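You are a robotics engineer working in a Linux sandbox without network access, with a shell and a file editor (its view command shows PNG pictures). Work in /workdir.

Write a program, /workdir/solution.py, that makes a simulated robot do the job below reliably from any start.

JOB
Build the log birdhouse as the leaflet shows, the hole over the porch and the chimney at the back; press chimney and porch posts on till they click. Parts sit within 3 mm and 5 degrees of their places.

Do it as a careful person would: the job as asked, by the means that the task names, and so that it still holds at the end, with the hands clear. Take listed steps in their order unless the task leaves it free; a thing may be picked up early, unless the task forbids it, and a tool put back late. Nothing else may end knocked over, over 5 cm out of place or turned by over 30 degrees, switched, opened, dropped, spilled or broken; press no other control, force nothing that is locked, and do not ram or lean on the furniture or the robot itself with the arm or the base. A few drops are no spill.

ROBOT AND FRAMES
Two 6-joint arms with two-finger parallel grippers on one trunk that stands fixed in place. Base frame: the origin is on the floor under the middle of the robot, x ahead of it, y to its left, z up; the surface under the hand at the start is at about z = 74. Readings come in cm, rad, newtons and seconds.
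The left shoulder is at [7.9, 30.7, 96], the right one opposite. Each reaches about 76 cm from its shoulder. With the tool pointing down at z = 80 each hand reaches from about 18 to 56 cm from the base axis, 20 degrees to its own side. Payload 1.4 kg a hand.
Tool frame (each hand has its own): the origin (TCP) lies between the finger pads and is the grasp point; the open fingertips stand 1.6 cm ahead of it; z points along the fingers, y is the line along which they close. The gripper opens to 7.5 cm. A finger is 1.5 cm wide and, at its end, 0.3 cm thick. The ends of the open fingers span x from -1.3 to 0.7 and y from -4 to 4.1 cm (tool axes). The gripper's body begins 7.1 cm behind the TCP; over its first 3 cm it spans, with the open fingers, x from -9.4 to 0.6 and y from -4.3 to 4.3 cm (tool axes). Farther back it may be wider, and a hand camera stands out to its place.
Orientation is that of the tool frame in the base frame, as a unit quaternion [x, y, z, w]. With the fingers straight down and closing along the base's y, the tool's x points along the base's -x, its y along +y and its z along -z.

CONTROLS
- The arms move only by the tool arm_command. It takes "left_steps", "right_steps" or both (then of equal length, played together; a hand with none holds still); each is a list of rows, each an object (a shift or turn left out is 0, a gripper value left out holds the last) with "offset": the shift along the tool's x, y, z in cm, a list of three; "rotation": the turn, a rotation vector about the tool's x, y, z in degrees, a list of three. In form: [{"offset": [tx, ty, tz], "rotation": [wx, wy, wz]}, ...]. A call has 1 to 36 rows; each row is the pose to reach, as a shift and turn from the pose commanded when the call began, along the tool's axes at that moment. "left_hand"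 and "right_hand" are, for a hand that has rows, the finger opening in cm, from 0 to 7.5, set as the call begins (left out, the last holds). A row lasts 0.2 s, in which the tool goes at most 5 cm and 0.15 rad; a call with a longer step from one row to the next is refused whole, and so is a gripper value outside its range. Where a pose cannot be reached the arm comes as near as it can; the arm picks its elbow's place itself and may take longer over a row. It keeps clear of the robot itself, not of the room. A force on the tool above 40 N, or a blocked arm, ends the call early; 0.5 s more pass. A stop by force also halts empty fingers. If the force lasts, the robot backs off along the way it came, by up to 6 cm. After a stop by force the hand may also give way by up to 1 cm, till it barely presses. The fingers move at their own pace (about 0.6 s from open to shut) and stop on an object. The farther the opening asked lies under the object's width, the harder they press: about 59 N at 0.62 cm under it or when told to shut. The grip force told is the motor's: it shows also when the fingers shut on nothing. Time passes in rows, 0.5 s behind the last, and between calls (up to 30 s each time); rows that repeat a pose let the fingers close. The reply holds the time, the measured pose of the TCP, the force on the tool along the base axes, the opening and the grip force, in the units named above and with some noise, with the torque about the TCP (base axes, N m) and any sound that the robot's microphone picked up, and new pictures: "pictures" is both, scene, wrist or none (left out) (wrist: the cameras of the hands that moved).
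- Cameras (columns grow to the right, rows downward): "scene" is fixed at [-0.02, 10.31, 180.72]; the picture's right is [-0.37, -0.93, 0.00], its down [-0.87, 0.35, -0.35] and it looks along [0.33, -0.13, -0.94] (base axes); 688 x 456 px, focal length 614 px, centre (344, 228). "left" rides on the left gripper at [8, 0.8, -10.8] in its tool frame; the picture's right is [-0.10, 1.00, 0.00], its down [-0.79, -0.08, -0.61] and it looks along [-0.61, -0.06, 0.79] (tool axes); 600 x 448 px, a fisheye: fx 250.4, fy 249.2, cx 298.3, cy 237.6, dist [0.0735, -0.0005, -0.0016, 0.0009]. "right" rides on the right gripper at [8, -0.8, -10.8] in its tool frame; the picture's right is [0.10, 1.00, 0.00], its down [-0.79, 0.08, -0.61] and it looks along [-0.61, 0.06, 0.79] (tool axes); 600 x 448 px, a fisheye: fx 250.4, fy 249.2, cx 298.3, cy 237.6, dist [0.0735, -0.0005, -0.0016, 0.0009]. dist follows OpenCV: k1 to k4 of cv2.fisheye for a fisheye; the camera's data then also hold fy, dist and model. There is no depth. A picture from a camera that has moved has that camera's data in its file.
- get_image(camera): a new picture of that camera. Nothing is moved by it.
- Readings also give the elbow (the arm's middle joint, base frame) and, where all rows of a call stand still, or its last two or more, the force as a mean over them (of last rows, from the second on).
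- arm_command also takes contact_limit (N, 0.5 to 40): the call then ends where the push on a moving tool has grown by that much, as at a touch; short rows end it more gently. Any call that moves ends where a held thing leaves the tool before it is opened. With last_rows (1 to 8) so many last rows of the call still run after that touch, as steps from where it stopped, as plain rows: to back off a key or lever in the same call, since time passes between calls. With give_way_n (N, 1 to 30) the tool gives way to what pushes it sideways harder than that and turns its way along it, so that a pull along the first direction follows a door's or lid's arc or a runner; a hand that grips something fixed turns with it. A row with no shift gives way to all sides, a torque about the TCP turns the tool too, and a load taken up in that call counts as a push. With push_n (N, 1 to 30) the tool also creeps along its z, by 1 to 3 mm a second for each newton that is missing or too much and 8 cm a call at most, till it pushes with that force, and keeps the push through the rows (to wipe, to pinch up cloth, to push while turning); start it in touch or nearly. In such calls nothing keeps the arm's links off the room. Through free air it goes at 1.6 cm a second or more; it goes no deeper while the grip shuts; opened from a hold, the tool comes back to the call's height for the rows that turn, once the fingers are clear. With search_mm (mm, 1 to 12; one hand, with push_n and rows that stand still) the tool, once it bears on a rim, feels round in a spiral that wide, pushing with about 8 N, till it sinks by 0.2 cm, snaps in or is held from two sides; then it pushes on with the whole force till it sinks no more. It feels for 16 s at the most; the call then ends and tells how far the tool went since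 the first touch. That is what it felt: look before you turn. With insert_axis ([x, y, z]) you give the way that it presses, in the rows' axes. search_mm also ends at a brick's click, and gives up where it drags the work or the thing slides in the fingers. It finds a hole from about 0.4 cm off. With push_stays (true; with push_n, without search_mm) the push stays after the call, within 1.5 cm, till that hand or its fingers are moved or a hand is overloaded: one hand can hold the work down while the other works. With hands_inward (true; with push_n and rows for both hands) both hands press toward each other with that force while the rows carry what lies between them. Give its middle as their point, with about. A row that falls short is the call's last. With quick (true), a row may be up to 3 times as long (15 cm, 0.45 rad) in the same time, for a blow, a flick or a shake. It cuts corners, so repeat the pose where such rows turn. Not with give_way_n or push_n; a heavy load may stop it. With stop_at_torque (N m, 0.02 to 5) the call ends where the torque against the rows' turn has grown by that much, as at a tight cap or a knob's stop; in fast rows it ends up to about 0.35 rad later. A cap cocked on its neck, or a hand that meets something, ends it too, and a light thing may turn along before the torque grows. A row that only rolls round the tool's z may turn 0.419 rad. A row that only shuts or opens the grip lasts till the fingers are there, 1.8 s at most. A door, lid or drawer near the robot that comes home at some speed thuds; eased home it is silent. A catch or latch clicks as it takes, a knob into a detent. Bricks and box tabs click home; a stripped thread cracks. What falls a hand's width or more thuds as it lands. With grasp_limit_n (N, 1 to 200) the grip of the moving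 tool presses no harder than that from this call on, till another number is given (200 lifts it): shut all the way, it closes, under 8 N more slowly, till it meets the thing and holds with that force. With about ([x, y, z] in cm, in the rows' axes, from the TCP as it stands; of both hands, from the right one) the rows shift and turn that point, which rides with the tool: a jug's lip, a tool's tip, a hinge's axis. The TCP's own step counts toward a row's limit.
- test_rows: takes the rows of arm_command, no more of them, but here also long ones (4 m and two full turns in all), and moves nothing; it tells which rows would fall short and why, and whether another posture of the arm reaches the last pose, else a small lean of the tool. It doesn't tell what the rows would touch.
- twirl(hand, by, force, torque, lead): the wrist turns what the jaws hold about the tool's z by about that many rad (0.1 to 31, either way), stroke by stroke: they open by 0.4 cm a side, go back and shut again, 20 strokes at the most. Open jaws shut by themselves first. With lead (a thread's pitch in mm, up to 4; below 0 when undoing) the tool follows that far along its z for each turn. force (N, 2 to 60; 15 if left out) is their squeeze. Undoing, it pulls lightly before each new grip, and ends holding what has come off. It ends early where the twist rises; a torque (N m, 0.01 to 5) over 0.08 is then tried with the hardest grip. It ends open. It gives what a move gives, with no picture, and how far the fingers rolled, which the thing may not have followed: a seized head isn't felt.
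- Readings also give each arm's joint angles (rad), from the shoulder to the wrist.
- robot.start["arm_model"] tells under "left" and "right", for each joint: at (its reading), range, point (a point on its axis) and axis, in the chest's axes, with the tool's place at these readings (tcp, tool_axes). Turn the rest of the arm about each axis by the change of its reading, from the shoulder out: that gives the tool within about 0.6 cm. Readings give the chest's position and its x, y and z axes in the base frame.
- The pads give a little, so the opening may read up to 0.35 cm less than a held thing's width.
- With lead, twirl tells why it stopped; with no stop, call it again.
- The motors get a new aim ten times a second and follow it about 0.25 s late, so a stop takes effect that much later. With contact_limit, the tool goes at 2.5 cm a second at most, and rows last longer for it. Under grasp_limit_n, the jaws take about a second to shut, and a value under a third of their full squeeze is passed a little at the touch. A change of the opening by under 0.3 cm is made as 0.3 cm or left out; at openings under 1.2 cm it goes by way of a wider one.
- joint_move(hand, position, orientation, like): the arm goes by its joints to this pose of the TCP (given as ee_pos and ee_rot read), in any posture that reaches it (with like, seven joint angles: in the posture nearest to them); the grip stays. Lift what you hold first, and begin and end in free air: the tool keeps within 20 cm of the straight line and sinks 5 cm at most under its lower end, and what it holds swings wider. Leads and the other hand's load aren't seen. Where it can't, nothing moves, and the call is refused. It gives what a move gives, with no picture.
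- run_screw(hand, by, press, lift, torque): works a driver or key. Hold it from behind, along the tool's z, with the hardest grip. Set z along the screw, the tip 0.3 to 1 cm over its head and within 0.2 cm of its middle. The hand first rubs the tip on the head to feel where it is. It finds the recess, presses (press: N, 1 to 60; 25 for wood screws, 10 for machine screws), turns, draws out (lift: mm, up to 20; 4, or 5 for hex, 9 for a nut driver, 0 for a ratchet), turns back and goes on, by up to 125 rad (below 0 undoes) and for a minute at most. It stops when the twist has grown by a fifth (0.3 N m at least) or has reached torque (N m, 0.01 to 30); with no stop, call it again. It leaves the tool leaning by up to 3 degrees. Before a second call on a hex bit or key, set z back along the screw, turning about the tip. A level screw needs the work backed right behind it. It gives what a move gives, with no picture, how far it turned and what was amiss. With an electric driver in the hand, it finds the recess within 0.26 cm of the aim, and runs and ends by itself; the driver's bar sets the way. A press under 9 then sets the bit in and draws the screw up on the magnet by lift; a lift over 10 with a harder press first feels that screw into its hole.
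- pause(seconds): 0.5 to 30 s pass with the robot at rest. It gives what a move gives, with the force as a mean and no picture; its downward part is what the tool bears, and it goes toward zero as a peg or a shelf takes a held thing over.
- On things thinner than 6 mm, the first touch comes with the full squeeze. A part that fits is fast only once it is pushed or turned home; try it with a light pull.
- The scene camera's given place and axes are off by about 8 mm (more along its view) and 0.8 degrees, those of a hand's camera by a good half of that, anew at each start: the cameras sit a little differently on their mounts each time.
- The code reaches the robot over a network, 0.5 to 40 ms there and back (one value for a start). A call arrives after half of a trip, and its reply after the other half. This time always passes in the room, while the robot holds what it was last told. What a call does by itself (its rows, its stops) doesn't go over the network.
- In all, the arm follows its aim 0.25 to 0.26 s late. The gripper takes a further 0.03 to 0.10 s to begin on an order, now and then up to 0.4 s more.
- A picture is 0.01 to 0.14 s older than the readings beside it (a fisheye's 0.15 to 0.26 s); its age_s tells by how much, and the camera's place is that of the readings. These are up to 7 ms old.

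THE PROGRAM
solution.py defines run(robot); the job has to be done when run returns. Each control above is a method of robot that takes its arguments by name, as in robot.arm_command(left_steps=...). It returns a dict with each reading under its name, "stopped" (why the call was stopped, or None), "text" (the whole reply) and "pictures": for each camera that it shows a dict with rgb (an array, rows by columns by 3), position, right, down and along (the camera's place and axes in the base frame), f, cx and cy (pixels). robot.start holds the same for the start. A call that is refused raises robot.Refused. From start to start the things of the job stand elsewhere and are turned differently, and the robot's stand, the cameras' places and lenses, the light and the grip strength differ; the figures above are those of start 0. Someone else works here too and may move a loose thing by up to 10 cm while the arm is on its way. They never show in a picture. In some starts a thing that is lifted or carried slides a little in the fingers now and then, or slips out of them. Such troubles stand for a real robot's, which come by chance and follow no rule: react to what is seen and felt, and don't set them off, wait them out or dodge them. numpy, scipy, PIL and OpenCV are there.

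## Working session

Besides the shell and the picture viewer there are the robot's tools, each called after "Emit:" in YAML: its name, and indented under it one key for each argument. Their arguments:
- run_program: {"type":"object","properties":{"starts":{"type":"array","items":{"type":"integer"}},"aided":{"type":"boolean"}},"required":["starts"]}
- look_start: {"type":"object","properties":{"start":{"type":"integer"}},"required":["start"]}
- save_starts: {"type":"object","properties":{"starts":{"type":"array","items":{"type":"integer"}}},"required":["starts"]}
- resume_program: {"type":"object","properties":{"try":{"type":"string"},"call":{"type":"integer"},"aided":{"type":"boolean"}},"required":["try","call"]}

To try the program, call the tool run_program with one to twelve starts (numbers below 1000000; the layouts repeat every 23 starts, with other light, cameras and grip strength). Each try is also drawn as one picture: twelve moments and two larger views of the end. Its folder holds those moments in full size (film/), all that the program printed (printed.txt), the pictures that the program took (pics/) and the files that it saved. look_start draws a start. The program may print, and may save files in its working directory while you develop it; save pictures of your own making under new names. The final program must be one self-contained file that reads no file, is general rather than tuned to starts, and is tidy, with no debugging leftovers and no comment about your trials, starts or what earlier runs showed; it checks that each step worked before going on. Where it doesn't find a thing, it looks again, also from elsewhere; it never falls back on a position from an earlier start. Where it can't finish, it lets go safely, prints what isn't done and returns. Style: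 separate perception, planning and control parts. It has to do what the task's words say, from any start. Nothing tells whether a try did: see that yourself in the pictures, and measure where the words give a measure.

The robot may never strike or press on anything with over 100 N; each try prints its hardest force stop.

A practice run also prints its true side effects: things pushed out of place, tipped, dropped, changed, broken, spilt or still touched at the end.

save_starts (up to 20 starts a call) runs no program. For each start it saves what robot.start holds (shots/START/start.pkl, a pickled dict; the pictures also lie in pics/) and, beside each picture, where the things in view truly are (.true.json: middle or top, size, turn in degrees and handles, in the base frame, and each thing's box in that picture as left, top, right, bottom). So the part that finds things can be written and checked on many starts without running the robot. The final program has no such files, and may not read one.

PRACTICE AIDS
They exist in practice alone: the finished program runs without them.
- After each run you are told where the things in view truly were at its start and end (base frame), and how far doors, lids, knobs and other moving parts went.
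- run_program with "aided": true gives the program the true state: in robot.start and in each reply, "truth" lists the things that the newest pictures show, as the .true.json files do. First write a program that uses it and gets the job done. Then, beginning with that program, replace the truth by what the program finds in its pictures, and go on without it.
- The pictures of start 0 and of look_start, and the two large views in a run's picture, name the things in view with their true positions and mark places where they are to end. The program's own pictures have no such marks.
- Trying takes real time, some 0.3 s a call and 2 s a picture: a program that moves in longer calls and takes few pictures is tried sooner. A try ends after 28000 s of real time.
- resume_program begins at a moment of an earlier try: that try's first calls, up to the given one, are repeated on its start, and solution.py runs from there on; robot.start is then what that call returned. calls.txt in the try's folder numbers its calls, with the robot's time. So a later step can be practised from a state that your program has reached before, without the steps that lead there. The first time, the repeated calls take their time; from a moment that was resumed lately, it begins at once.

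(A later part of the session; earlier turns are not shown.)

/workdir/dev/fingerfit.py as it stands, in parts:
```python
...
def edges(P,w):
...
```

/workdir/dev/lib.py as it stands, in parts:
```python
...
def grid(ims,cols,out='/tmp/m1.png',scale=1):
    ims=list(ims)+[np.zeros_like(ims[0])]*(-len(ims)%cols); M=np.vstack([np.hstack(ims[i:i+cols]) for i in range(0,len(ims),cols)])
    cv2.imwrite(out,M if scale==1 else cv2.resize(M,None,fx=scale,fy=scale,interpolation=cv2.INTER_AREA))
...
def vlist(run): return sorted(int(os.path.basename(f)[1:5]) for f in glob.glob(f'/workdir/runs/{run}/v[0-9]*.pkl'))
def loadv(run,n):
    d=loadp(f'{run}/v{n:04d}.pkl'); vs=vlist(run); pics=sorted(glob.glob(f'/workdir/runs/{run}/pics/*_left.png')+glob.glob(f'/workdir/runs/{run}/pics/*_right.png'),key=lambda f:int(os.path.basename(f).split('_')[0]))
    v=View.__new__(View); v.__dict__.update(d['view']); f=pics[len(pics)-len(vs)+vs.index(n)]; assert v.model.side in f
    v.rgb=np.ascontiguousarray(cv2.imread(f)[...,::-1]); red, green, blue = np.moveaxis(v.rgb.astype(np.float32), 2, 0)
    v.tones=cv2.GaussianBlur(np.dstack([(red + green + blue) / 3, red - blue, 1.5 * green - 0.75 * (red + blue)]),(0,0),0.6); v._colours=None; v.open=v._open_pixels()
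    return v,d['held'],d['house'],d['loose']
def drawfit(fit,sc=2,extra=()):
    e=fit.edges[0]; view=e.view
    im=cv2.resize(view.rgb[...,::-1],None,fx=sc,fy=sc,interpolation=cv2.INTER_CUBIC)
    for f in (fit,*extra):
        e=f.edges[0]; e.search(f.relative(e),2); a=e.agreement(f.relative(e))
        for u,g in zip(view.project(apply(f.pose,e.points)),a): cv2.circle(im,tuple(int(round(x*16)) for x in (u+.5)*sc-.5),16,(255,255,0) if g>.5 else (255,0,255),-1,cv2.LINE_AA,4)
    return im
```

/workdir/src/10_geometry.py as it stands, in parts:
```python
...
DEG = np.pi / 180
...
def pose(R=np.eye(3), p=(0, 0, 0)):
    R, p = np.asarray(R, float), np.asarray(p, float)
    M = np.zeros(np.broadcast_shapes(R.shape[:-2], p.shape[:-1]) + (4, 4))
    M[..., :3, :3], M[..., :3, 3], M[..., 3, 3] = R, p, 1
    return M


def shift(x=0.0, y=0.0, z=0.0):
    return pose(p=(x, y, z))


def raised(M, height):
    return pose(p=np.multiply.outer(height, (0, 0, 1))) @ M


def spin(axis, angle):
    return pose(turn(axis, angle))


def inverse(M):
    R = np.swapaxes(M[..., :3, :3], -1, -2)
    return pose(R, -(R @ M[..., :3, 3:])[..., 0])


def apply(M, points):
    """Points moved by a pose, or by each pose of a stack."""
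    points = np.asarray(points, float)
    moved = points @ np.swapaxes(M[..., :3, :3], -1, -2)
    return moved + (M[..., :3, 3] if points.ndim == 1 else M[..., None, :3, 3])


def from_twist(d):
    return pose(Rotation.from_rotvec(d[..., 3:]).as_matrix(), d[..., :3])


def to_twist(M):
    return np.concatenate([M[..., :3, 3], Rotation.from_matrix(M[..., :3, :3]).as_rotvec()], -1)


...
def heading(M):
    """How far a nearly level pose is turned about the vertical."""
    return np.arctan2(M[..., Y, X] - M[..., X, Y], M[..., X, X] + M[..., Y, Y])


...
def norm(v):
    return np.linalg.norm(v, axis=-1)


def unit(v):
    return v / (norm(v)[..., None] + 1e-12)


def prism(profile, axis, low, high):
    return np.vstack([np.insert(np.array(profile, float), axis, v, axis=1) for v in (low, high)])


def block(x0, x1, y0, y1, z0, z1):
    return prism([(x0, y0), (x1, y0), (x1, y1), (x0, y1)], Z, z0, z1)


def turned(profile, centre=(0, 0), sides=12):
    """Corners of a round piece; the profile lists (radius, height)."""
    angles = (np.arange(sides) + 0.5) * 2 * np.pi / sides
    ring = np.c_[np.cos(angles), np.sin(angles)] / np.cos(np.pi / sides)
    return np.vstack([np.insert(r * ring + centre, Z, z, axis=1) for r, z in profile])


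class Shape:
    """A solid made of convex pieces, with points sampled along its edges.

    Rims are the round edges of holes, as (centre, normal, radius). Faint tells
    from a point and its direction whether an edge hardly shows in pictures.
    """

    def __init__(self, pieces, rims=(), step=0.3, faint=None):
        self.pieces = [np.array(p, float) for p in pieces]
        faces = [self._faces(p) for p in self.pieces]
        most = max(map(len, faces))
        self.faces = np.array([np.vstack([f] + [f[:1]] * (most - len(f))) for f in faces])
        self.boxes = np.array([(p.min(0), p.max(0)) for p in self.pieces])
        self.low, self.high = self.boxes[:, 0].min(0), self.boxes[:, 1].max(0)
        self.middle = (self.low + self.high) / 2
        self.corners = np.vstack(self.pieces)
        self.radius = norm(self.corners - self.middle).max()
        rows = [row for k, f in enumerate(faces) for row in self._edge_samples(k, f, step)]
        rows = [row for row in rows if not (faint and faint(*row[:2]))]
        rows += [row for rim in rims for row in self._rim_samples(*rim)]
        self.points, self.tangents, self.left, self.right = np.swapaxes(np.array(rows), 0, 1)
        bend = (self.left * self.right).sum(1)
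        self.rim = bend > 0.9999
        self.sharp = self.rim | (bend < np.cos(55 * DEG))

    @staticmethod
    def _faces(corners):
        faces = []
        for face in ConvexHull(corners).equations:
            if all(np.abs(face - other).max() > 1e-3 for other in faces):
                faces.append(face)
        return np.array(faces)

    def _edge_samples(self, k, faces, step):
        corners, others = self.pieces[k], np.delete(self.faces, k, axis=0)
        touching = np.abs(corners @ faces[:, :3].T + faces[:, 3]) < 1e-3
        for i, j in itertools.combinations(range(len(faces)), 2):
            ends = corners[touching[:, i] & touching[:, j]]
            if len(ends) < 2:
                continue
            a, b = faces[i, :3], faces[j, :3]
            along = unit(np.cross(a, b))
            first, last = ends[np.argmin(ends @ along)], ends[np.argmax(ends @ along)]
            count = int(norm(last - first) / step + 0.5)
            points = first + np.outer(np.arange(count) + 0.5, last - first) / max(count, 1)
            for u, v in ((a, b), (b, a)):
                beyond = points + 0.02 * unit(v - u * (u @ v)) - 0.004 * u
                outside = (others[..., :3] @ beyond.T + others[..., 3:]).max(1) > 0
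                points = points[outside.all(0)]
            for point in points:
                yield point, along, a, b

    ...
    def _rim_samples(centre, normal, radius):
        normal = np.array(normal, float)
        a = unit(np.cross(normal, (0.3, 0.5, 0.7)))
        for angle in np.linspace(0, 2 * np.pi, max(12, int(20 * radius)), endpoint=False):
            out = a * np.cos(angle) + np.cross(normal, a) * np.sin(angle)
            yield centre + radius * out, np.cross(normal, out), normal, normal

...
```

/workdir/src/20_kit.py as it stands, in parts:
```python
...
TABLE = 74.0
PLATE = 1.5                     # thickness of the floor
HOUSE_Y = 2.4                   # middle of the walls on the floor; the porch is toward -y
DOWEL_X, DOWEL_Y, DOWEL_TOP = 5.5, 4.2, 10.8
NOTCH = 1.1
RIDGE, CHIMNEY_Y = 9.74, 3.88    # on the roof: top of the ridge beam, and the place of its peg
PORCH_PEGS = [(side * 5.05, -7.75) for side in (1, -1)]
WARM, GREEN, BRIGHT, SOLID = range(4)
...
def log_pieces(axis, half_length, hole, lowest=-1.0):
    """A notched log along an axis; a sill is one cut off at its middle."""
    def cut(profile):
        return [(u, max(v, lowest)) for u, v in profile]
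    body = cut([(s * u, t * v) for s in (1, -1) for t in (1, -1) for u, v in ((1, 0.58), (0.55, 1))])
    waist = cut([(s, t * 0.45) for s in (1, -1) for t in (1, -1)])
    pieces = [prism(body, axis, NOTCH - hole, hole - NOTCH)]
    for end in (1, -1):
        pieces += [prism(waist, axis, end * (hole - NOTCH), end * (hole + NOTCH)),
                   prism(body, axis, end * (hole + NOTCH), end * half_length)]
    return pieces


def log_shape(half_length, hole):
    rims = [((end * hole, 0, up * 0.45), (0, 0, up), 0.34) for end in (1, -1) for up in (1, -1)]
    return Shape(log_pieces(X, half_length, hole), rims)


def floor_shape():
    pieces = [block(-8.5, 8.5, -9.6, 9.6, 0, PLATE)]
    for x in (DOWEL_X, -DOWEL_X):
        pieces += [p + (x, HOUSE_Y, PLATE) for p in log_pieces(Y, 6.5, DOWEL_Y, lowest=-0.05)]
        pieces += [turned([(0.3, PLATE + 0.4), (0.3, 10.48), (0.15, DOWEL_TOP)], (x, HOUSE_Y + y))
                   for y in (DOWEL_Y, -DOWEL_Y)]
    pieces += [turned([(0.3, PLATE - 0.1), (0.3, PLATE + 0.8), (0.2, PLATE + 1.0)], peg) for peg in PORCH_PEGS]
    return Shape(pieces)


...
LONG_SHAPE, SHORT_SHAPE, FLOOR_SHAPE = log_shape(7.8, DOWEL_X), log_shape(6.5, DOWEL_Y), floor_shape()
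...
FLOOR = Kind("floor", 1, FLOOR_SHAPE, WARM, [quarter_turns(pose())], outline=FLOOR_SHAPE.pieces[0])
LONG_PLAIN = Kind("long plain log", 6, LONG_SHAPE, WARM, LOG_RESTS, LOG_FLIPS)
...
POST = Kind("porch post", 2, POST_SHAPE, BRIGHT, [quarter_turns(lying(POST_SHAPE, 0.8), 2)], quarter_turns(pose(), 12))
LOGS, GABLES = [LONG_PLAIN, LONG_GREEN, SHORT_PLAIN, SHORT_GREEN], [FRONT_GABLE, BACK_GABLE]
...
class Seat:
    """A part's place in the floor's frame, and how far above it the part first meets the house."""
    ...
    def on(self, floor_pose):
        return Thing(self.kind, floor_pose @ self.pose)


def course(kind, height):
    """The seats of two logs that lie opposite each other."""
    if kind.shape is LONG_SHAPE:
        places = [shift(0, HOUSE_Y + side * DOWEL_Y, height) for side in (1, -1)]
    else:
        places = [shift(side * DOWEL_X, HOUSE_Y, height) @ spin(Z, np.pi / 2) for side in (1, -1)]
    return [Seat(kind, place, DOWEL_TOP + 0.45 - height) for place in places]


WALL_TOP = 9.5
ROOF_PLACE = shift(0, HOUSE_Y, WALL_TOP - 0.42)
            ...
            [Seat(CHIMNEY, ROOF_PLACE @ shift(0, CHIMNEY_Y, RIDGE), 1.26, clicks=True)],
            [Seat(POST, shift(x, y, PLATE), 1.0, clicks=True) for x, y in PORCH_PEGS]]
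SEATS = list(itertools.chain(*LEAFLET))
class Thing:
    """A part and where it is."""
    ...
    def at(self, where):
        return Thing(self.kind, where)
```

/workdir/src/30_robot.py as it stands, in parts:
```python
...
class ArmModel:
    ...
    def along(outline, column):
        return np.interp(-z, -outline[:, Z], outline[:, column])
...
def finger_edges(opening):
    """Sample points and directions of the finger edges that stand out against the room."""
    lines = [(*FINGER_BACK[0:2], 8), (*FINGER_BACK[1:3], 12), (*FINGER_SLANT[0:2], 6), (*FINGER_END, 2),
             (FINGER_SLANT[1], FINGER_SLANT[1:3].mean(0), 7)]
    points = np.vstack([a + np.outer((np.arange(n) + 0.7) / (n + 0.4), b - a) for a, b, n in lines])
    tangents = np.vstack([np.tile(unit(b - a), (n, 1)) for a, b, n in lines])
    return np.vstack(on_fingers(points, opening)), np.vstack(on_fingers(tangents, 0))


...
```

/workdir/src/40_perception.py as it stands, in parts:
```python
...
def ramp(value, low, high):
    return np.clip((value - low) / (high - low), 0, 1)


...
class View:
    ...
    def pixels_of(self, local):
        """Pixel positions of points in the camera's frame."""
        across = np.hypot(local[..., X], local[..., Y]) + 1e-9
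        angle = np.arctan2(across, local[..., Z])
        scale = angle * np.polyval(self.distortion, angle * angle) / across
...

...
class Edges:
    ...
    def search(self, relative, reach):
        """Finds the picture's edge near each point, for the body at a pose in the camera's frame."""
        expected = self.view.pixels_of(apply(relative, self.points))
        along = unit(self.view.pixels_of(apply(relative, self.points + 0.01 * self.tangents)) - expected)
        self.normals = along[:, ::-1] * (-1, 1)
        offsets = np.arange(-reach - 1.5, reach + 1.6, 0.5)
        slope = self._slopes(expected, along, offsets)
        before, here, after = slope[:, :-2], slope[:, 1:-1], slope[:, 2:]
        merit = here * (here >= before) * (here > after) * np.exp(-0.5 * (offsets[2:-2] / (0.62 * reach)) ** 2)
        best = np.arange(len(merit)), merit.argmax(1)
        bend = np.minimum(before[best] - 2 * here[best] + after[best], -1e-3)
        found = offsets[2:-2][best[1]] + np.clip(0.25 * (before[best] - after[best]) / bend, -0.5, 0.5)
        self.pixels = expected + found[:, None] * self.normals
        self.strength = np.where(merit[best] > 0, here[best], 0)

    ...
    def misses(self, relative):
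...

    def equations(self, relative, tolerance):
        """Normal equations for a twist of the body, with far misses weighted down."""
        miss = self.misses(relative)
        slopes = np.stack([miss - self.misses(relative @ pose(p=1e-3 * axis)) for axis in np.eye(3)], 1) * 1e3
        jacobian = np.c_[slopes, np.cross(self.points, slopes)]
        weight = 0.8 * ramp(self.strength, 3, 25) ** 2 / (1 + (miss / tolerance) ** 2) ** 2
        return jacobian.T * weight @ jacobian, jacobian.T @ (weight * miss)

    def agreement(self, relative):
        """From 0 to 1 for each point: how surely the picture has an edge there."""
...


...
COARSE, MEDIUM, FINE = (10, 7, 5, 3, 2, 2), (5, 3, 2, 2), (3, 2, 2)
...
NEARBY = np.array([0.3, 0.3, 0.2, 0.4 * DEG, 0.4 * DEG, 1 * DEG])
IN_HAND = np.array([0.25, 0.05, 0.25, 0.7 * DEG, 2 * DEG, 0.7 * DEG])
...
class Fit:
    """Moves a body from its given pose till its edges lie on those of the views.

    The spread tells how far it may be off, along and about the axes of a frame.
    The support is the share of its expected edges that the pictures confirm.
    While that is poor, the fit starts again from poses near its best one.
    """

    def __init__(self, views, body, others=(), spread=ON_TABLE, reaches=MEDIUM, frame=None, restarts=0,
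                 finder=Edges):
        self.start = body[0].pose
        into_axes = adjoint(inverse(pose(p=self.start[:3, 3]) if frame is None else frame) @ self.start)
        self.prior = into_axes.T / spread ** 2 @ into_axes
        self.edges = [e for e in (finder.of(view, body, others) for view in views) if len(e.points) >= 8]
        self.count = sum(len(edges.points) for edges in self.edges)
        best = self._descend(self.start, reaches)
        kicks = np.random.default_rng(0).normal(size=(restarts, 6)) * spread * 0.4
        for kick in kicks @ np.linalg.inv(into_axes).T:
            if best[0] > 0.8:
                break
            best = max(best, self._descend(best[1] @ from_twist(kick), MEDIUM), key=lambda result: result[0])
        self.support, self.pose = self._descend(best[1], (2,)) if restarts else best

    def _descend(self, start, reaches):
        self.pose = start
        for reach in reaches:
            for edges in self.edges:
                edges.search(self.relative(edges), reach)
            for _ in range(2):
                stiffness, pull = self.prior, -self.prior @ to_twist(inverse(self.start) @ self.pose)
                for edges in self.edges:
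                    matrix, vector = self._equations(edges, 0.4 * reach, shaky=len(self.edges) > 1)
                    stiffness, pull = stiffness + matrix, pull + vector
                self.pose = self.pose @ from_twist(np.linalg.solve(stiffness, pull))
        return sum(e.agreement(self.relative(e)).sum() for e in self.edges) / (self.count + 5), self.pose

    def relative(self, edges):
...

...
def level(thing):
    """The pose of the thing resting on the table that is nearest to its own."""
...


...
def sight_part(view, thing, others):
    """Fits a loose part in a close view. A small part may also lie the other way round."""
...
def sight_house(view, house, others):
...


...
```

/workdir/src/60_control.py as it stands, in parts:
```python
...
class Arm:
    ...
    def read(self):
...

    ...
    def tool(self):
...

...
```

View /tmp/m1.png

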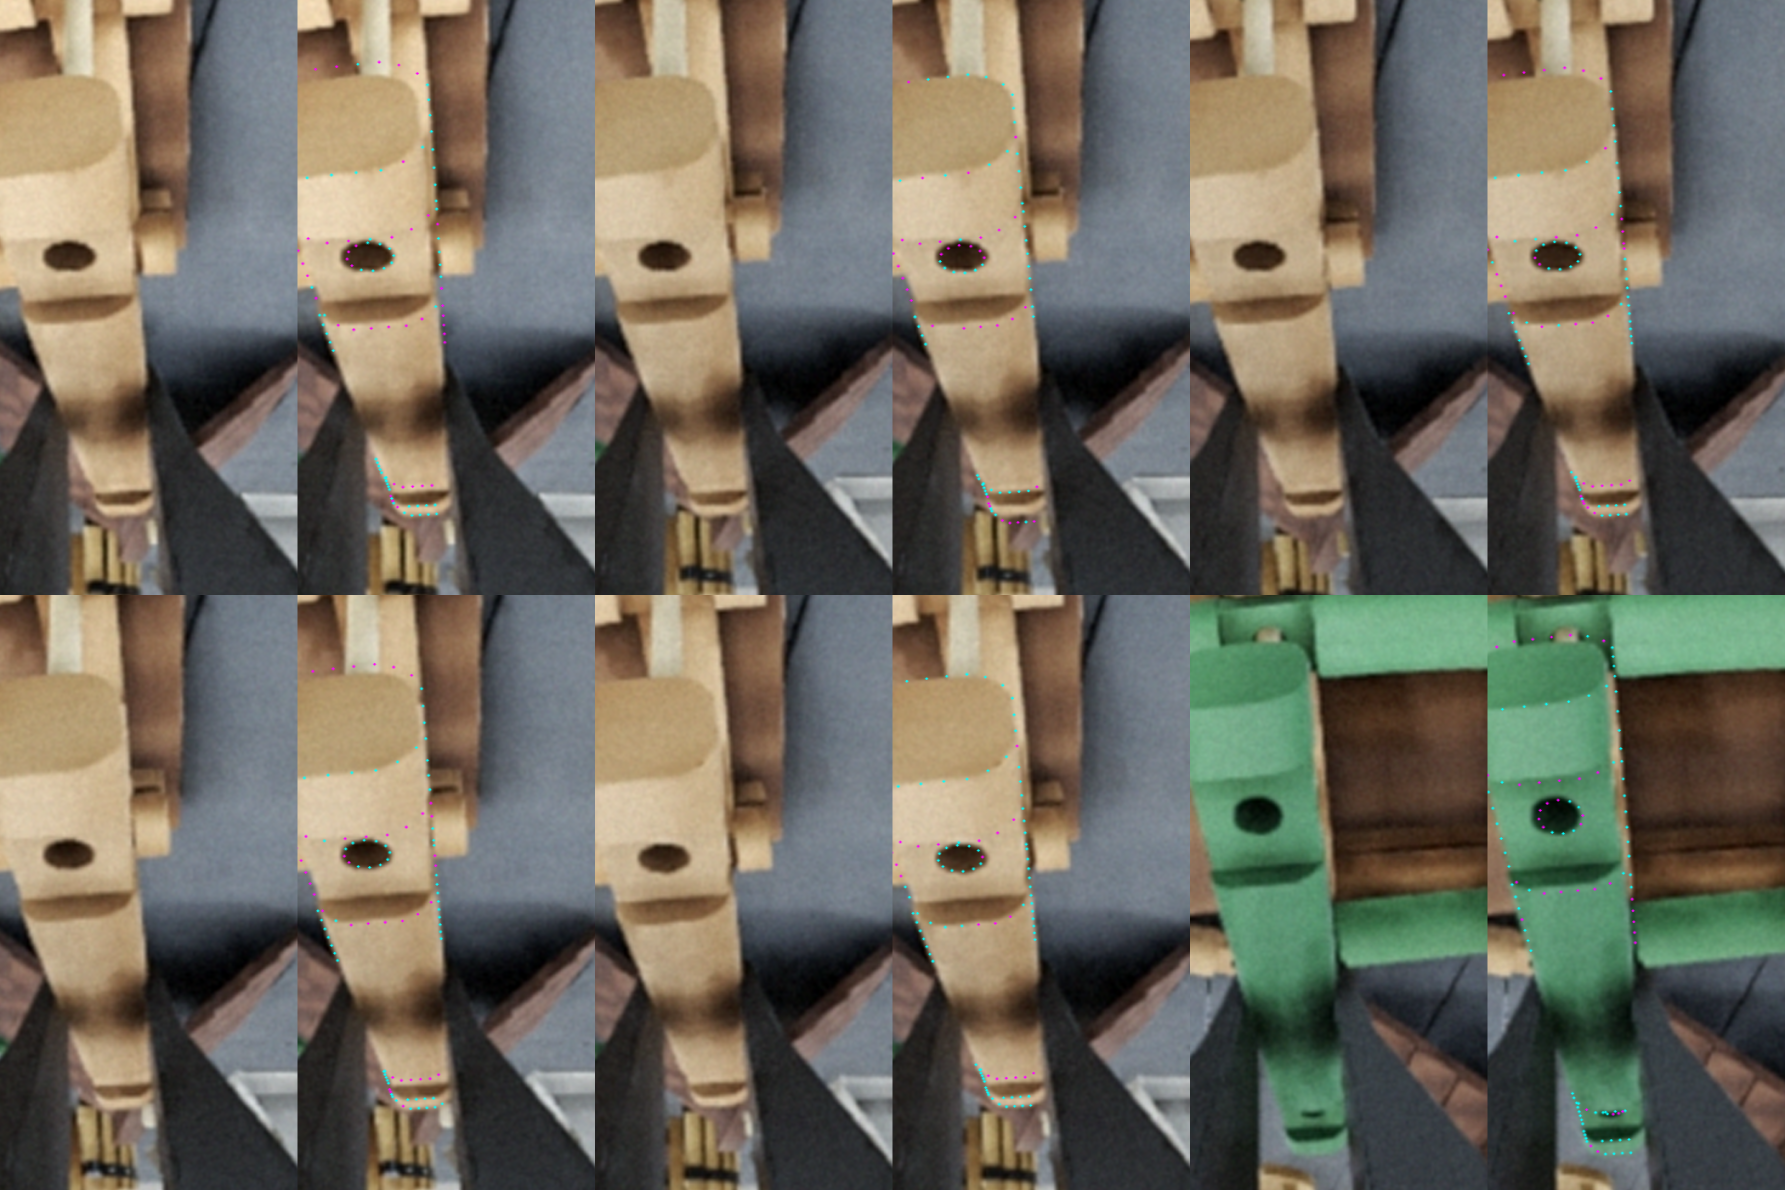

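```bash
cd /workdir; cp -r src /tmp/src_v1; python3 - <<'EOF'
import re
p='src/10_geometry.py'; s=open(p).read()
s=s.replace('''    Rims are the round edges of holes, as (centre, normal, radius). Faint tells
    from a point and its direction whether an edge hardly shows in pictures.
    """

    def __init__(self, pieces, rims=(), step=0.3, faint=None):''','''    Rims are the round edges of holes, as (centre, normal, radius); creases are
    inner edges, as (end, end, normal, normal). Faint tells from a point and its
    direction whether an edge hardly shows in pictures. A point's tangent is as
    long as the stretch of edge that it stands for.
    """

    def __init__(self, pieces, rims=(), creases=(), step=0.3, faint=None):''')
s=s.replace('''faint(*row[:2]))]''','''faint(row[0], unit(row[1])))]''')
s=s.replace('''        rows += [row for rim in rims for row in self._rim_samples(*rim)]
''','''        rows += [row for rim in rims for row in self._rim_samples(*rim)]
        for first, last, a, b in np.array(creases, float):
            points, tangent = self._line_samples(first, last, step)
            rows += [(point, tangent, a, b) for point in points]
''')
s=s.replace('''        bend = (self.left * self.right).sum(1)
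        self.rim = bend > 0.9999
        self.sharp = self.rim | (bend < np.cos(55 * DEG))
''','''        bend = (self.left * self.right).sum(1)
        self.sharp = (bend > 0.9999) | (bend < np.cos(55 * DEG))
''')
s=s.replace('''    def _edge_samples(self, k, faces, step):''','''    @staticmethod
    def _line_samples(first, last, step):
        count = int(norm(last - first) / step + 0.5)
        tangent = (last - first) / max(count, 1)
        return first + np.outer(np.arange(count) + 0.5, tangent), tangent

    def _edge_samples(self, k, faces, step):''')
s=s.replace('''            along = unit(np.cross(a, b))
            first, last = ends[np.argmin(ends @ along)], ends[np.argmax(ends @ along)]
            count = int(norm(last - first) / step + 0.5)
            points = first + np.outer(np.arange(count) + 0.5, last - first) / max(count, 1)
''','''            along = ends @ np.cross(a, b)
            points, tangent = self._line_samples(ends[along.argmin()], ends[along.argmax()], step)
''').replace("yield point, along, a, b","yield point, tangent, a, b")
s=s.replace('''        for angle in np.linspace(0, 2 * np.pi, max(12, int(20 * radius)), endpoint=False):
''','''        step = 2 * np.pi / max(14, int(20 * radius))
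        for angle in np.arange(step / 2, 2 * np.pi, step):
''').replace("yield centre + radius * out, np.cross(normal, out), normal, normal","yield centre + radius * out, radius * step * np.cross(normal, out), normal, normal")
open(p,'w').write(s)
p='src/40_perception.py'; s=open(p).read()
s=s.replace('''        along = unit(self.view.pixels_of(apply(relative, self.points + 0.01 * self.tangents)) - expected)
        self.normals = along[:, ::-1] * (-1, 1)
''','''        stretch = 100 * (self.view.pixels_of(apply(relative, self.points + 0.01 * self.tangents)) - expected)
        along, self.weights = unit(stretch), np.clip(norm(stretch) / 2.5, 0.4, 3)
        self.normals = along[:, ::-1] * (-1, 1)
''')
s=s.replace("weight = 0.8 * ramp(self.strength, 3, 25) ** 2","weight = 0.8 * self.weights * ramp(self.strength, 3, 25) ** 2")
s=s.replace('''        return sum(e.agreement(self.relative(e)).sum() for e in self.edges) / (self.count + 5), self.pose''','''        confirmed = sum(edges.weights @ edges.agreement(self.relative(edges)) for edges in self.edges)
        return confirmed / (sum(edges.weights.sum() for edges in self.edges) + 5), self.pose''')
open(p,'w').write(s)
p='src/30_robot.py'; s=open(p).read()
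s=s.replace("np.tile(unit(b - a), (n, 1))","np.tile((b - a) / (2 * n), (n, 1))")
open(p,'w').write(s)
EOF
grep -n "\.rim\b" src/*.py
cat > /tmp/t.py <<'EOF'
from lib import *
P=dict(w=1.0,a=.58,d=.55,h=1.0,notch=1.1,waist=.47,L=7.8,S=6.5,r=.38,hl=5.5,hs=4.2)
def shp(P,long):
    hl,hole=(P['L'],P['hl']) if long else (P['S'],P['hs'])
    body=[(s*u,t*v) for s in(1,-1) for t in(1,-1) for u,v in((P['w'],P['a']),(P['d'],P['h']))]
    waist=[(s*P['w'],t*P['waist']) for s in(1,-1) for t in(1,-1)]; N=P['notch']
    pieces=[prism(body,X,N-hole,hole-N)]
    for e in(1,-1): pieces+=[prism(waist,X,e*(hole-N),e*(hole+N)),prism(body,X,e*(hole+N),e*hl)]
    cr=[((e*hole+s*N,-1,up*P['waist']),(e*hole+s*N,1,up*P['waist']),(0,0,up),(-s,0,0)) for e in(1,-1) for s in(1,-1) for up in(1,-1)]
    return Shape(pieces,[((e*hole,0,up*P['waist']),(0,0,up),P['r']) for e in(1,-1) for up in(1,-1)],cr,step=.29)
data=[]; S={l:shp(P,l) for l in(0,1)}
def T(l,M,S):
    t=Thing(LONG_PLAIN,M); t.shape=S[l]; return t
for run in('018_start1','018_start2'):
  for n in vlist(run):
    v,held,house,loose=loadv(run,n)
    if held is not None and held.kind in LOGS:
        l=held.kind.shape is LONG_SHAPE; pads=v.tool@shift(z=.8)
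        f=Fit([v],[T(l,v.tool@held.pose,S)],(),IN_HAND*1.5,COARSE,pads,restarts=25)
        if f.support>.66: data.append((v,l,f.pose,[]))
    elif held is None and loose:
        t=min(loose,key=lambda t:norm(t.middle-v.tool[:3,3]))
        if t.kind in LOGS and norm(t.middle-v.tool[:3,3])<7:
            o=[x for x in loose if x is not t and norm(x.middle-t.middle)<15]; f=sight_part(v,t,o)
            if f.support>.75: data.append((v,t.kind.shape is LONG_SHAPE,f.pose,o))
print(len(data))
def score(P,upd=False):
    S={l:shp(P,l) for l in(0,1)}; tot=[]
    for i,(v,l,M,o) in enumerate(data):
        f=Fit([v],[T(l,M,S)],o,NEARBY,(3,2)); e=f.edges[0]; m=e.misses(f.relative(e))
        tot.append((ramp(e.strength,4,12)*np.exp(-.5*(m/.7)**2))@e.weights/e.weights.sum())
        if upd: data[i]=(v,l,f.pose,o)
    return np.mean(tot)
best=score(P,1); print(best)
for step in(.04,.025,.015,.01):
    for k in P:
        for sg in(1,-1):
            ok=False
            while True:
                Q=dict(P); Q[k]+=sg*step; s=score(Q)
                if s>best: best,P,ok=s,Q,True
                else: break
            if ok: break
    best=score(P,1); print(round(best,4),{k:round(x,3) for k,x in P.items()},flush=True)
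EOF
./py /tmp/t.py
```

```text
90
0.7599961741608857
0.7855 {'w': 1.0, 'a': 0.66, 'd': 0.55, 'h': 1.0, 'notch': 1.1, 'waist': 0.51, 'L': 7.8, 'S': 6.5, 'r': 0.38, 'hl': 5.5, 'hs': 4.2}
0.7887 {'w': 1.0, 'a': 0.685, 'd': 0.575, 'h': 1.0, 'notch': 1.1, 'waist': 0.51, 'L': 7.8, 'S': 6.5, 'r': 0.38, 'hl': 5.5, 'hs': 4.2}
0.7903 {'w': 1.0, 'a': 0.67, 'd': 0.575, 'h': 1.0, 'notch': 1.1, 'waist': 0.51, 'L': 7.785, 'S': 6.5, 'r': 0.38, 'hl': 5.5, 'hs': 4.2}
0.7951 {'w': 0.99, 'a': 0.7, 'd': 0.575, 'h': 1.0, 'notch': 1.1, 'waist': 0.51, 'L': 7.785, 'S': 6.49, 'r': 0.38, 'hl': 5.5, 'hs': 4.2}
```

```bash
cd /workdir; python3 - <<'EOF'
s=open('/tmp/t.py').read()
s=s.replace("P=dict(w=1.0,a=.58,d=.55,h=1.0,notch=1.1,waist=.47,L=7.8,S=6.5,r=.38,hl=5.5,hs=4.2)","P=dict(w=1.0,a=.55,b=.84,c=.84,d=.55,h=1.0,notch=1.1,waist=.5,L=7.8,S=6.5,r=.38,hl=5.5,hs=4.2)")
s=s.replace("((P['w'],P['a']),(P['d'],P['h']))","((P['w'],P['a']),(P['b'],P['c']),(P['d'],P['h']))").replace("for step in(.04,.025,.015,.01)","for step in(.03,.015)")
open('/tmp/t1.py','w').write(s)
EOF
./py /tmp/t1.py &
cat > /tmp/t2.py <<'EOF'
from lib import *
P=dict(px=8.5,py=9.6,T=1.5,bot=0.0,sz=1.58,hy=2.4,dx=5.5,dy=4.2,dr=.3,dt=10.8,dc=10.48,tr=.15,gx=5.05,gy=-7.75,gr=.3,gh=2.3,gt=2.5,gtr=.2)
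def shp(P):
    T=P['T']; pieces=[block(-P['px'],P['px'],-P['py'],P['py'],P['bot'],T)]; cr=[]
    lo=T-P['sz']-.05
    body=[(s*u,max(t*v,lo)) for s in(1,-1) for t in(1,-1) for u,v in((1,.66),(.58,1))]; waist=[(s,max(t*.5,lo)) for s in(1,-1) for t in(1,-1)]; hole=P['dy']
    for x in(P['dx'],-P['dx']):
        pp=[prism(body,Y,1.1-hole,hole-1.1)]
        for e in(1,-1): pp+=[prism(waist,Y,e*(hole-1.1),e*(hole+1.1)),prism(body,Y,e*(hole+1.1),e*6.5)]
        pieces+=[p+(x,P['hy'],P['sz']) for p in pp]
        pieces+=[turned([(P['dr'],1.9),(P['dr'],P['dc']),(P['tr'],P['dt'])],(x,P['hy']+y)) for y in(hole,-hole)]
    pieces+=[turned([(P['gr'],T-.1),(P['gr'],P['gh']),(P['gtr'],P['gt'])],(s*P['gx'],P['gy'])) for s in(1,-1)]
    return Shape(pieces)
def Th(M,S):
    t=Thing(FLOOR,M); t.shape=S; return t
data=[]
for run in('018_start1','018_start2'):
  for n in vlist(run):
    v,held,house,loose=loadv(run,n)
    if not house or len(house)>5 or norm(house[0].middle-v.eye)>24: continue
    o=[x for x in loose if norm(x.middle-house[0].middle)<20]+([held.at(v.tool@held.pose)] if held else [])
    f=sight_house(v,house,o)
    if f.support>.65 and f.count>300: data.append((v,f.pose,o+[t.at(raised(f.pose,.08)@inverse(house[0].pose)@t.pose) for t in house[1:]]))
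data=data[::2]+data[1::6]; print(len(data))
def score(P,upd=False):
    S=shp(P); tot=[]
    for i,(v,M,o) in enumerate(data):
        f=Fit([v],[Th(M,S)],o,NEARBY,(3,2)); e=f.edges[0]; m=e.misses(f.relative(e))
        tot.append((ramp(e.strength,4,12)*np.exp(-.5*(m/.7)**2))@e.weights/e.weights.sum())
        if upd: data[i]=(v,f.pose,o)
    return np.mean(tot)
best=score(P,1); print(best)
for step in(.06,.03,.02):
    for k in P:
        for sg in(1,-1):
            ok=False
            while True:
                Q=dict(P); Q[k]+=sg*step; s=score(Q)
                if s>best+2e-4: best,P,ok=s,Q,True
                else: break
            if ok: break
    best=score(P,1); print(round(best,4),{k:round(x,3) for k,x in P.items()},flush=True)
EOF
./py /tmp/t2.py; wait
```

```text
31
0.7881384462756339
0.7982 {'px': 8.44, 'py': 9.54, 'T': 1.5, 'bot': 0.06, 'sz': 1.58, 'hy': 2.4, 'dx': 5.5, 'dy': 4.2, 'dr': 0.3, 'dt': 10.68, 'dc': 10.48, 'tr': 0.15, 'gx': 5.05, 'gy': -7.75, 'gr': 0.36, 'gh': 2.3, 'gt': 2.44, 'gtr': 0.26}
90
0.7660314769880424
0.7864 {'w': 1.0, 'a': 0.67, 'b': 0.84, 'c': 0.84, 'd': 0.52, 'h': 1.0, 'notch': 1.1, 'waist': 0.5, 'L': 7.8, 'S': 6.5, 'r': 0.38, 'hl': 5.5, 'hs': 4.2}
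0.7885 {'w': 1.0, 'a': 0.655, 'b': 0.855, 'c': 0.84, 'd': 0.52, 'h': 1.0, 'notch': 1.1, 'waist': 0.5, 'L': 7.785, 'S': 6.5, 'r': 0.38, 'hl': 5.5, 'hs': 4.2}
0.797 {'px': 8.44, 'py': 9.54, 'T': 1.5, 'bot': 0.06, 'sz': 1.58, 'hy': 2.4, 'dx': 5.5, 'dy': 4.2, 'dr': 0.3, 'dt': 10.68, 'dc': 10.48, 'tr': 0.15, 'gx': 5.05, 'gy': -7.75, 'gr': 0.36, 'gh': 2.3, 'gt': 2.44, 'gtr': 0.26}
0.805 {'px': 8.46, 'py': 9.56, 'T': 1.5, 'bot': 0.06, 'sz': 1.58, 'hy': 2.4, 'dx': 5.5, 'dy': 4.2, 'dr': 0.3, 'dt': 10.68, 'dc': 10.48, 'tr': 0.19, 'gx': 5.03, 'gy': -7.79, 'gr': 0.32, 'gh': 2.32, 'gt': 2.44, 'gtr': 0.26}
```

```bash
cd /workdir; python3 - <<'EOF'
p='src/20_kit.py'; s=open(p).read()
s=s.replace("PLATE = 1.5                     # thickness of the floor","PLATE = 1.6                     # thickness of the floor")
s=s.replace("for u, v in ((1, 0.58), (0.55, 1))])","for u, v in ((1, 0.65), (0.57, 1))])").replace("[(s, t * 0.45) for s in","[(s, t * 0.5) for s in")
s=s.replace('''    rims = [((end * hole, 0, up * 0.45), (0, 0, up), 0.34) for end in (1, -1) for up in (1, -1)]
    return Shape(log_pieces(X, half_length, hole), rims)''','''    notches = list(itertools.product((hole, -hole), (1, -1)))
    rims = [((x, 0, up * 0.5), (0, 0, up), 0.38) for x, up in notches]
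    creases = [((x + side * NOTCH, -1, up * 0.5), (x + side * NOTCH, 1, up * 0.5), (0, 0, up), (-side, 0, 0))
               for x, up in notches for side in (1, -1)]
    return Shape(log_pieces(X, half_length, hole), rims, creases)''')
s=s.replace("pieces = [block(-8.5, 8.5, -9.6, 9.6, 0, PLATE)]","pieces = [block(-8.47, 8.47, -9.57, 9.57, 0.04, PLATE - 0.09)]")
s=s.replace("log_pieces(Y, 6.5, DOWEL_Y, lowest=-0.05)","log_pieces(Y, 6.5, DOWEL_Y, lowest=-0.14)")
s=s.replace("(0.3, 10.48), (0.15, DOWEL_TOP)]","(0.3, 10.48), (0.18, DOWEL_TOP - 0.08)]")
s=s.replace("turned([(0.3, PLATE - 0.1), (0.3, PLATE + 0.8), (0.2, PLATE + 1.0)], peg)","turned([(0.32, PLATE - 0.2), (0.32, PLATE + 0.72), (0.24, PLATE + 0.88)], peg)")
s=s.replace("(side * 5.05, -7.75)","(side * 5.04, -7.78)").replace("DOWEL_TOP + 0.45 - height","DOWEL_TOP + 0.5 - height").replace("WALL_TOP = 9.5","WALL_TOP = PLATE + 8")
s=s.replace("Seat(POST, shift(x, y, PLATE), 1.0, clicks=True)","Seat(POST, shift(x, y, PLATE), 0.9, clicks=True)")
open(p,'w').write(s)
p='src/40_perception.py'; s=open(p).read()
old=s[s.index("        best = self._descend(self.start, reaches)\n"):s.index("    def _descend(self, start, reaches):")]
new='''        best = self._descend(self.start, reaches)
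        kicks = np.random.default_rng(0).normal(size=(restarts, 6)) * spread @ np.linalg.inv(into_axes).T
        for number, kick in enumerate(kicks):
            if best[0] > 0.82:
                break
            start = self.start @ from_twist(0.7 * kick) if number % 3 == 2 else best[1] @ from_twist(0.35 * kick)
            best = max(best, self._descend(start, MEDIUM), key=self._merit)
        self.support, self.pose = self._descend(best[1], (2,)) if restarts else best

    def _merit(self, result):
        support, where = result
        offset = to_twist(inverse(self.start) @ where)
        return support - 0.03 * np.log1p(offset @ self.prior @ offset / 4)

'''
s=s.replace(old,new).replace("starts again from poses near its best one.","starts again from other poses.")
open(p,'w').write(s)
EOF
cat >> dev/lib.py <<'EOF'
def renew(house): return [house[0]]+[s.on(house[0].pose) for s in SEATS[:len(house)-1]]
EOF
cat > /tmp/t.py <<'EOF'
from lib import *
run=sys.argv[1]; rng=np.random.default_rng(1); res={}; H=[]
for n in vlist(run):
    v,held,house,loose=loadv(run,n)
    if not house or norm(house[0].middle-v.tool[:3,3])>13 : continue
    house=renew(house); o=[x for x in loose if norm(x.middle-house[0].middle)<20]+([held.at(v.tool@held.pose)] if held else [])
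    if held is None and v.tool[2,3]<84: continue
    ref=Fit([v],house,o,NEARBY*(3,3,1,1,1,3),COARSE,restarts=45)
    G=[t.at(ref.pose@inverse(house[0].pose)@t.pose) for t in house]
    ff=Fit([v],G[:1],G[1:]+o,np.array([.06,.06,.04,.002,.002,.004]),FINE)
    H.append((len(house),ref.support,ff.support,ff.count,*(ff.pose[:3,3]+10*ff.pose[:3,2]-ref.pose[:3,3]-10*ref.pose[:3,2])))
    for trial in range(2):
        d=rng.normal(size=3)*(.5,.5,1.5*DEG); L=level(G[0]); st=shift(d[0],d[1])@L@spin(Z,d[2]); B=[t.at(st@inverse(G[0].pose)@t.pose) for t in G]
        for name,kw in dict(a=dict(spread=NEARBY*(2,2,1,1,1,2),reaches=COARSE,restarts=6),b=dict(spread=NEARBY*(2,2,.6,.6,.6,1.5),reaches=COARSE,restarts=24),c=dict(spread=NEARBY*(2,2,.6,.6,.6,1.5),reaches=(20,14)+COARSE,restarts=24)).items():
            t0=time.process_time(); f=Fit([v],B,o,**kw); e=norm(apply(f.pose,np.array([0,2.4,10.]))-apply(ref.pose,np.array([0,2.4,10.])))
            res.setdefault(name,[]).append((e<.15,time.process_time()-t0,f.support if e>.15 else 0,len(house)))
print(np.array(H)[::3])
for k,r in res.items(): r=np.array(r); print(k,len(r),r[:,:2].mean(0),r[r[:,0]==0][:,2:].round(2).tolist())
EOF
./py /tmp/t.py 018_start1 > /tmp/o1 & ./py /tmp/t.py 018_start2 >/tmp/o2; wait; cat /tmp/o1 /tmp/o2
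```

```text
[[  1.     0.85   0.85 329.     0.     0.     0.  ]
 [  1.     0.85   0.86 539.    -0.    -0.    -0.  ]
 [  2.     0.82   0.88 496.    -0.     0.     0.  ]
 [  3.     0.79   0.81 381.     0.01   0.01   0.  ]
 [  4.     0.79   0.83 287.     0.01   0.    -0.01]
 [  5.     0.8    0.93 346.     0.02   0.03   0.01]
 [  5.     0.79   0.92 315.     0.     0.02  -0.01]
 [  5.     0.77   0.93 320.     0.01   0.02   0.01]
 [  6.     0.82   0.91 272.     0.     0.02   0.02]
 [  7.     0.79   0.86 215.    -0.01   0.01   0.05]
 [  8.     0.69   0.85 146.    -0.03   0.05   0.05]
 [  9.     0.69   0.93 294.     0.     0.05   0.02]
 [ 10.     0.77   0.93 234.    -0.01   0.04   0.  ]
 [ 11.     0.79   0.89 200.     0.     0.02   0.04]
 [ 12.     0.73   0.83  71.     0.07   0.06  -0.04]
 [ 13.     0.71   0.32 220.     0.01   0.05  -0.  ]]
a 96 [0.73 0.1 ] [[0.49, 1.0], [0.45, 1.0], [0.53, 1.0], [0.4, 1.0], [0.37, 1.0], [0.35, 5.0], [0.34, 5.0], [0.36, 7.0], [0.38, 8.0], [0.35, 9.0], [0.32, 9.0], [0.43, 11.0], [0.83, 12.0], [0.83, 12.0], [0.73, 12.0], [0.73, 12.0], [0.7, 12.0], [0.36, 12.0], [0.63, 13.0], [0.63, 13.0], [0.21, 13.0], [0.19, 13.0], [0.13, 13.0], [0.13, 13.0], [0.06, 13.0], [0.05, 13.0]]
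b 96 [0.77 0.26] [[0.45, 1.0], [0.54, 5.0], [0.38, 5.0], [0.41, 7.0], [0.39, 8.0], [0.32, 8.0], [0.34, 9.0], [0.37, 9.0], [0.42, 11.0], [0.83, 12.0], [0.73, 12.0], [0.73, 12.0], [0.68, 12.0], [0.37, 12.0], [0.62, 13.0], [0.64, 13.0], [0.21, 13.0], [0.28, 13.0], [0.13, 13.0], [0.12, 13.0], [0.06, 13.0], [0.05, 13.0]]
c 96 [0.83 0.28] [[0.31, 8.0], [0.34, 9.0], [0.42, 11.0], [0.83, 12.0], [0.72, 12.0], [0.73, 12.0], [0.68, 12.0], [0.67, 12.0], [0.62, 13.0], [0.64, 13.0], [0.24, 13.0], [0.23, 13.0], [0.13, 13.0], [0.12, 13.0], [0.06, 13.0], [0.05, 13.0]]
[[  1.     0.83   0.84 670.     0.     0.     0.  ]
 [  1.     0.79   0.79 538.     0.    -0.     0.  ]
 [  2.     0.77   0.83 446.    -0.01   0.01   0.  ]
 [  3.     0.8    0.89 382.     0.01   0.02   0.03]
 [  4.     0.76   0.94 268.     0.02  -0.     0.01]
 [  5.     0.76   0.87 317.     0.02   0.04   0.01]
 [  6.     0.7    0.87 229.    -0.01   0.03   0.02]
 [  7.     0.74   0.91 218.    -0.02  -0.     0.04]
 [  8.     0.62   0.91 148.    -0.02   0.02   0.01]
 [  9.     0.77   0.9  258.     0.03   0.06   0.04]
 [ 10.     0.77   0.92 234.     0.01   0.02   0.02]
 [ 11.     0.79   0.9  180.    -0.01  -0.03   0.03]
 [ 12.     0.75   0.9  125.     0.01   0.    -0.03]
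 [ 13.     0.71   0.8  224.     0.02   0.03   0.02]]
a 84 [0.83 0.1 ] [[0.6, 1.0], [0.32, 2.0], [0.43, 4.0], [0.55, 5.0], [0.38, 7.0], [0.31, 7.0], [0.29, 9.0], [0.44, 10.0], [0.41, 10.0], [0.36, 11.0], [0.72, 12.0], [0.28, 13.0], [0.3, 14.0], [0.72, 14.0]]
b 84 [0.9  0.28] [[0.32, 2.0], [0.38, 7.0], [0.36, 9.0], [0.36, 11.0], [0.72, 12.0], [0.27, 13.0], [0.72, 14.0], [0.72, 14.0]]
c 84 [0.93 0.3 ] [[0.56, 2.0], [0.36, 9.0], [0.71, 12.0], [0.29, 13.0], [0.72, 14.0], [0.72, 14.0]]
```

```bash
cd /workdir; cat > /tmp/t.py <<'EOF'
from lib import *
rng=np.random.default_rng(1); ims=[]
for run,n,n0 in(('018_start1',450,450),('018_start1',464,464),('018_start1',471,464),('018_start2',523,523),('018_start1',vlist('018_start1')[-7],vlist('018_start1')[-7])):
    v,held,house,loose=loadv(run,n); house=renew(loadv(run,n0)[2]); o=[x for x in loose if norm(x.middle-house[0].middle)<20]+([held.at(v.tool@held.pose)] if held else [])
    f=Fit([v],house,o,NEARBY*(2,2,1,1,1,2),(2,)); R=[]
    for k in range(120):
        s,M=f._descend(house[0].pose@from_twist(rng.normal(size=6)*(.6,.6,.15,.004,.004,.03)),COARSE); R.append((s,M))
    R.sort(key=lambda r:-r[0]); K=[]
    for s,M in R:
        if all(norm(apply(M,np.array([0,2.4,10.]))-apply(N,np.array([0,2.4,10.])))>.12 for _,N in K) and len(K)<4: K.append((s,M))
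    print(run,n,len(house),v.model.side)
    for s,M in K:
        G=[t.at(M@inverse(house[0].pose)@t.pose) for t in house]; ff=Fit([v],G[:1],G[1:]+o,np.array([.06,.06,.04,.002,.002,.004]),FINE)
        print('  %.2f floor %.2f/%d'%(s,ff.support,ff.count),to_twist(inverse(house[0].pose)@M)*np.r_[1,1,1,57,57,57],sum(norm(M[:3,3]-N[:3,3])<.12 for _,N in R))
EOF
./py /tmp/t.py
```

```text
018_start1 450 13 right
  0.81 floor 0.44/114 [ 0.12  0.21 -0.13  0.26  0.17 -0.25] 60
  0.65 floor 0.36/114 [ 0.11  0.16 -0.1   0.61  0.41 -0.03] 60
  0.56 floor 0.30/122 [ 0.11  0.26 -0.1  -0.73  0.26 -0.84] 60
  0.54 floor 0.07/113 [ 0.05  0.05 -0.03  1.58  0.87  0.45] 4
018_start1 464 13 left
  0.71 floor 0.32/219 [ 0.24 -0.58 -0.22 -0.04  0.29 -0.32] 40
  0.58 floor 0.27/220 [ 0.26 -0.35 -0.07  0.69 -0.39  0.36] 1
  0.51 floor 0.35/217 [ 0.27 -0.55 -0.24  0.71  0.77 -0.81] 41
  0.48 floor 0.26/218 [ 0.18 -0.25 -0.18 -0.39  0.4  -0.45] 3
018_start1 471 13 left
  0.71 floor 0.32/201 [ 0.29 -0.54 -0.16  0.07  0.2  -0.28] 34
  0.63 floor 0.28/202 [ 0.39 -0.61 -0.24  0.59  0.06  0.38] 15
  0.52 floor 0.29/205 [ 0.53 -0.64 -0.31  0.92 -0.15  1.09] 1
  0.52 floor 0.19/191 [ 0.12 -0.56 -0.19  0.62  0.24 -0.91] 3
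018_start2 523 14 left
  0.73 floor 0.78/243 [ 0.94  0.    0.07  0.04  0.16 -2.08] 24
  0.67 floor 0.75/240 [ 0.87  0.1   0.13  0.16  0.32 -1.88] 23
  0.50 floor 0.67/238 [ 0.84  0.02  0.13  0.87  0.5  -1.11] 27
  0.44 floor 0.33/243 [ 1.22  0.22 -0.03  0.34 -0.01 -0.49] 1
018_start1 433 12 right
  0.74 floor 0.83/71 [ 0.09 -0.04 -0.08  0.06  0.22 -0.08] 44
  0.64 floor 0.71/70 [ 0.02 -0.13 -0.    0.26  0.54  0.63] 4
  0.53 floor 0.83/66 [-0.01  0.02 -0.17  0.29 -0.21 -0.14] 2
  0.48 floor 0.65/72 [ 0.01 -0.2   0.05  0.92  0.66  0.73] 3
```

```bash
cd /workdir; cat > /tmp/t.py <<'EOF'
from lib import *
ims=[]
for run,n in(('018_start1',450),('018_start1',464)):
    v,held,house,loose=loadv(run,n); house=renew(house); o=[x for x in loose if norm(x.middle-house[0].middle)<20]+([held.at(v.tool@held.pose)] if held else [])
    f=Fit([v],house,o,NEARBY*(2,2,1,1,1,2),COARSE,restarts=20); M=f.pose
    G=[t.at(M@inverse(house[0].pose)@t.pose) for t in house]; ff=Fit([v],G[:1],G[1:]+o,np.array([.06,.06,.04,.002,.002,.004]),FINE)
    f2=Fit([v],G[:1],G[1:]+o,NEARBY*2,COARSE,restarts=20); print(f.support,ff.support,f2.support,to_twist(inverse(M)@f2.pose),house[0].pose[:3,3],heading(house[0].pose)/DEG)
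    ims+=[drawfit(f)[0:640,100:900],drawfit(f2)[0:640,100:900]]
grid(ims,2)
EOF
./py /tmp/t.py; sed -n '/STEP 11/,/STEP 12/p' runs/018_start1/log.txt | tail -18
```

```text
0.8000879242881414 0.4490360878302508 0.7994214109869995 [ 0.08  0.44 -0.64  0.01 -0.   -0.01] [44.08 -3.81 74.  ] -75.53347275012028
0.6980832668477496 0.2649912756510985 0.8225976012750973 [ 0.87 -0.46 -1.15  0.01 -0.   -0.  ] [44.31 -3.88 74.  ] -75.65354234521104
[429 587s]      glide miss [ 0.05  0.05 -0.22  0.21 -0.11 -0.08] F [0.4, 0.6, -1.1]
[429 587s]  insert 11 right [45.1  2.2] pitch 20 w2.0/3.7 c0.4
[432 592s]      glide miss [ 0.12  0.    0.01 -0.17  0.01 -0.15] F [0.7, 0.5, 0.3]
[433 592s]    look right [45.79  2.32 87.81]
[433 592s]    held sup 0.81/117 [ 0.09 -0.05  0.01 -0.04  0.08 -0.24] 0.0s
[433 592s]    house sup 0.75/687 [-0.02 -0.08  0.04  0.41 -0.07  0.1 ] 0.1s
[438 596s]      settle 5 [-0.01  0.04  0.01 -0.04 -0.15  0.09]
[439 596s]    look right [45.69  2.3  87.43]
[439 596s]    held sup 0.81/119 [ 0.03  0.03 -0.02  0.12  0.13  0.15] 0.0s
[439 596s]    house sup 0.71/689 [-0.05  0.03 -0.02  0.37  0.03  0.08] 0.1s
[445 601s]      settle 6 [-0.12 -0.14 -0.12 -0.05  0.34 -0.04]
[446 603s]      glide miss [ 0.01  0.03  0.03  0.31 -0.08  0.13] F [0.7, 1.2, 1.6]
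[447 605s]      glide miss [ 0.07 -0.09  0.2   0.21  0.02 -0.  ] F [0.2, 0.1, 0.4]
[448 606s]    cmd right 2 {'right_hand': 3.7} w 3.68 F [0.2, 2.2, 0.3]  
[449 608s]      glide miss [-0.01 -0.15 -0.13  0.22  0.02 -0.  ] F [-0.9, -0.2, -0.5]
[450 608s]    look right [45.69  2.13 88.42]
[450 608s]    house sup 0.80/883 [ 0.22 -0.08 -0.03  0.22 -0.14 -0.12] 0.1s
[450 608s] STEP 12
```

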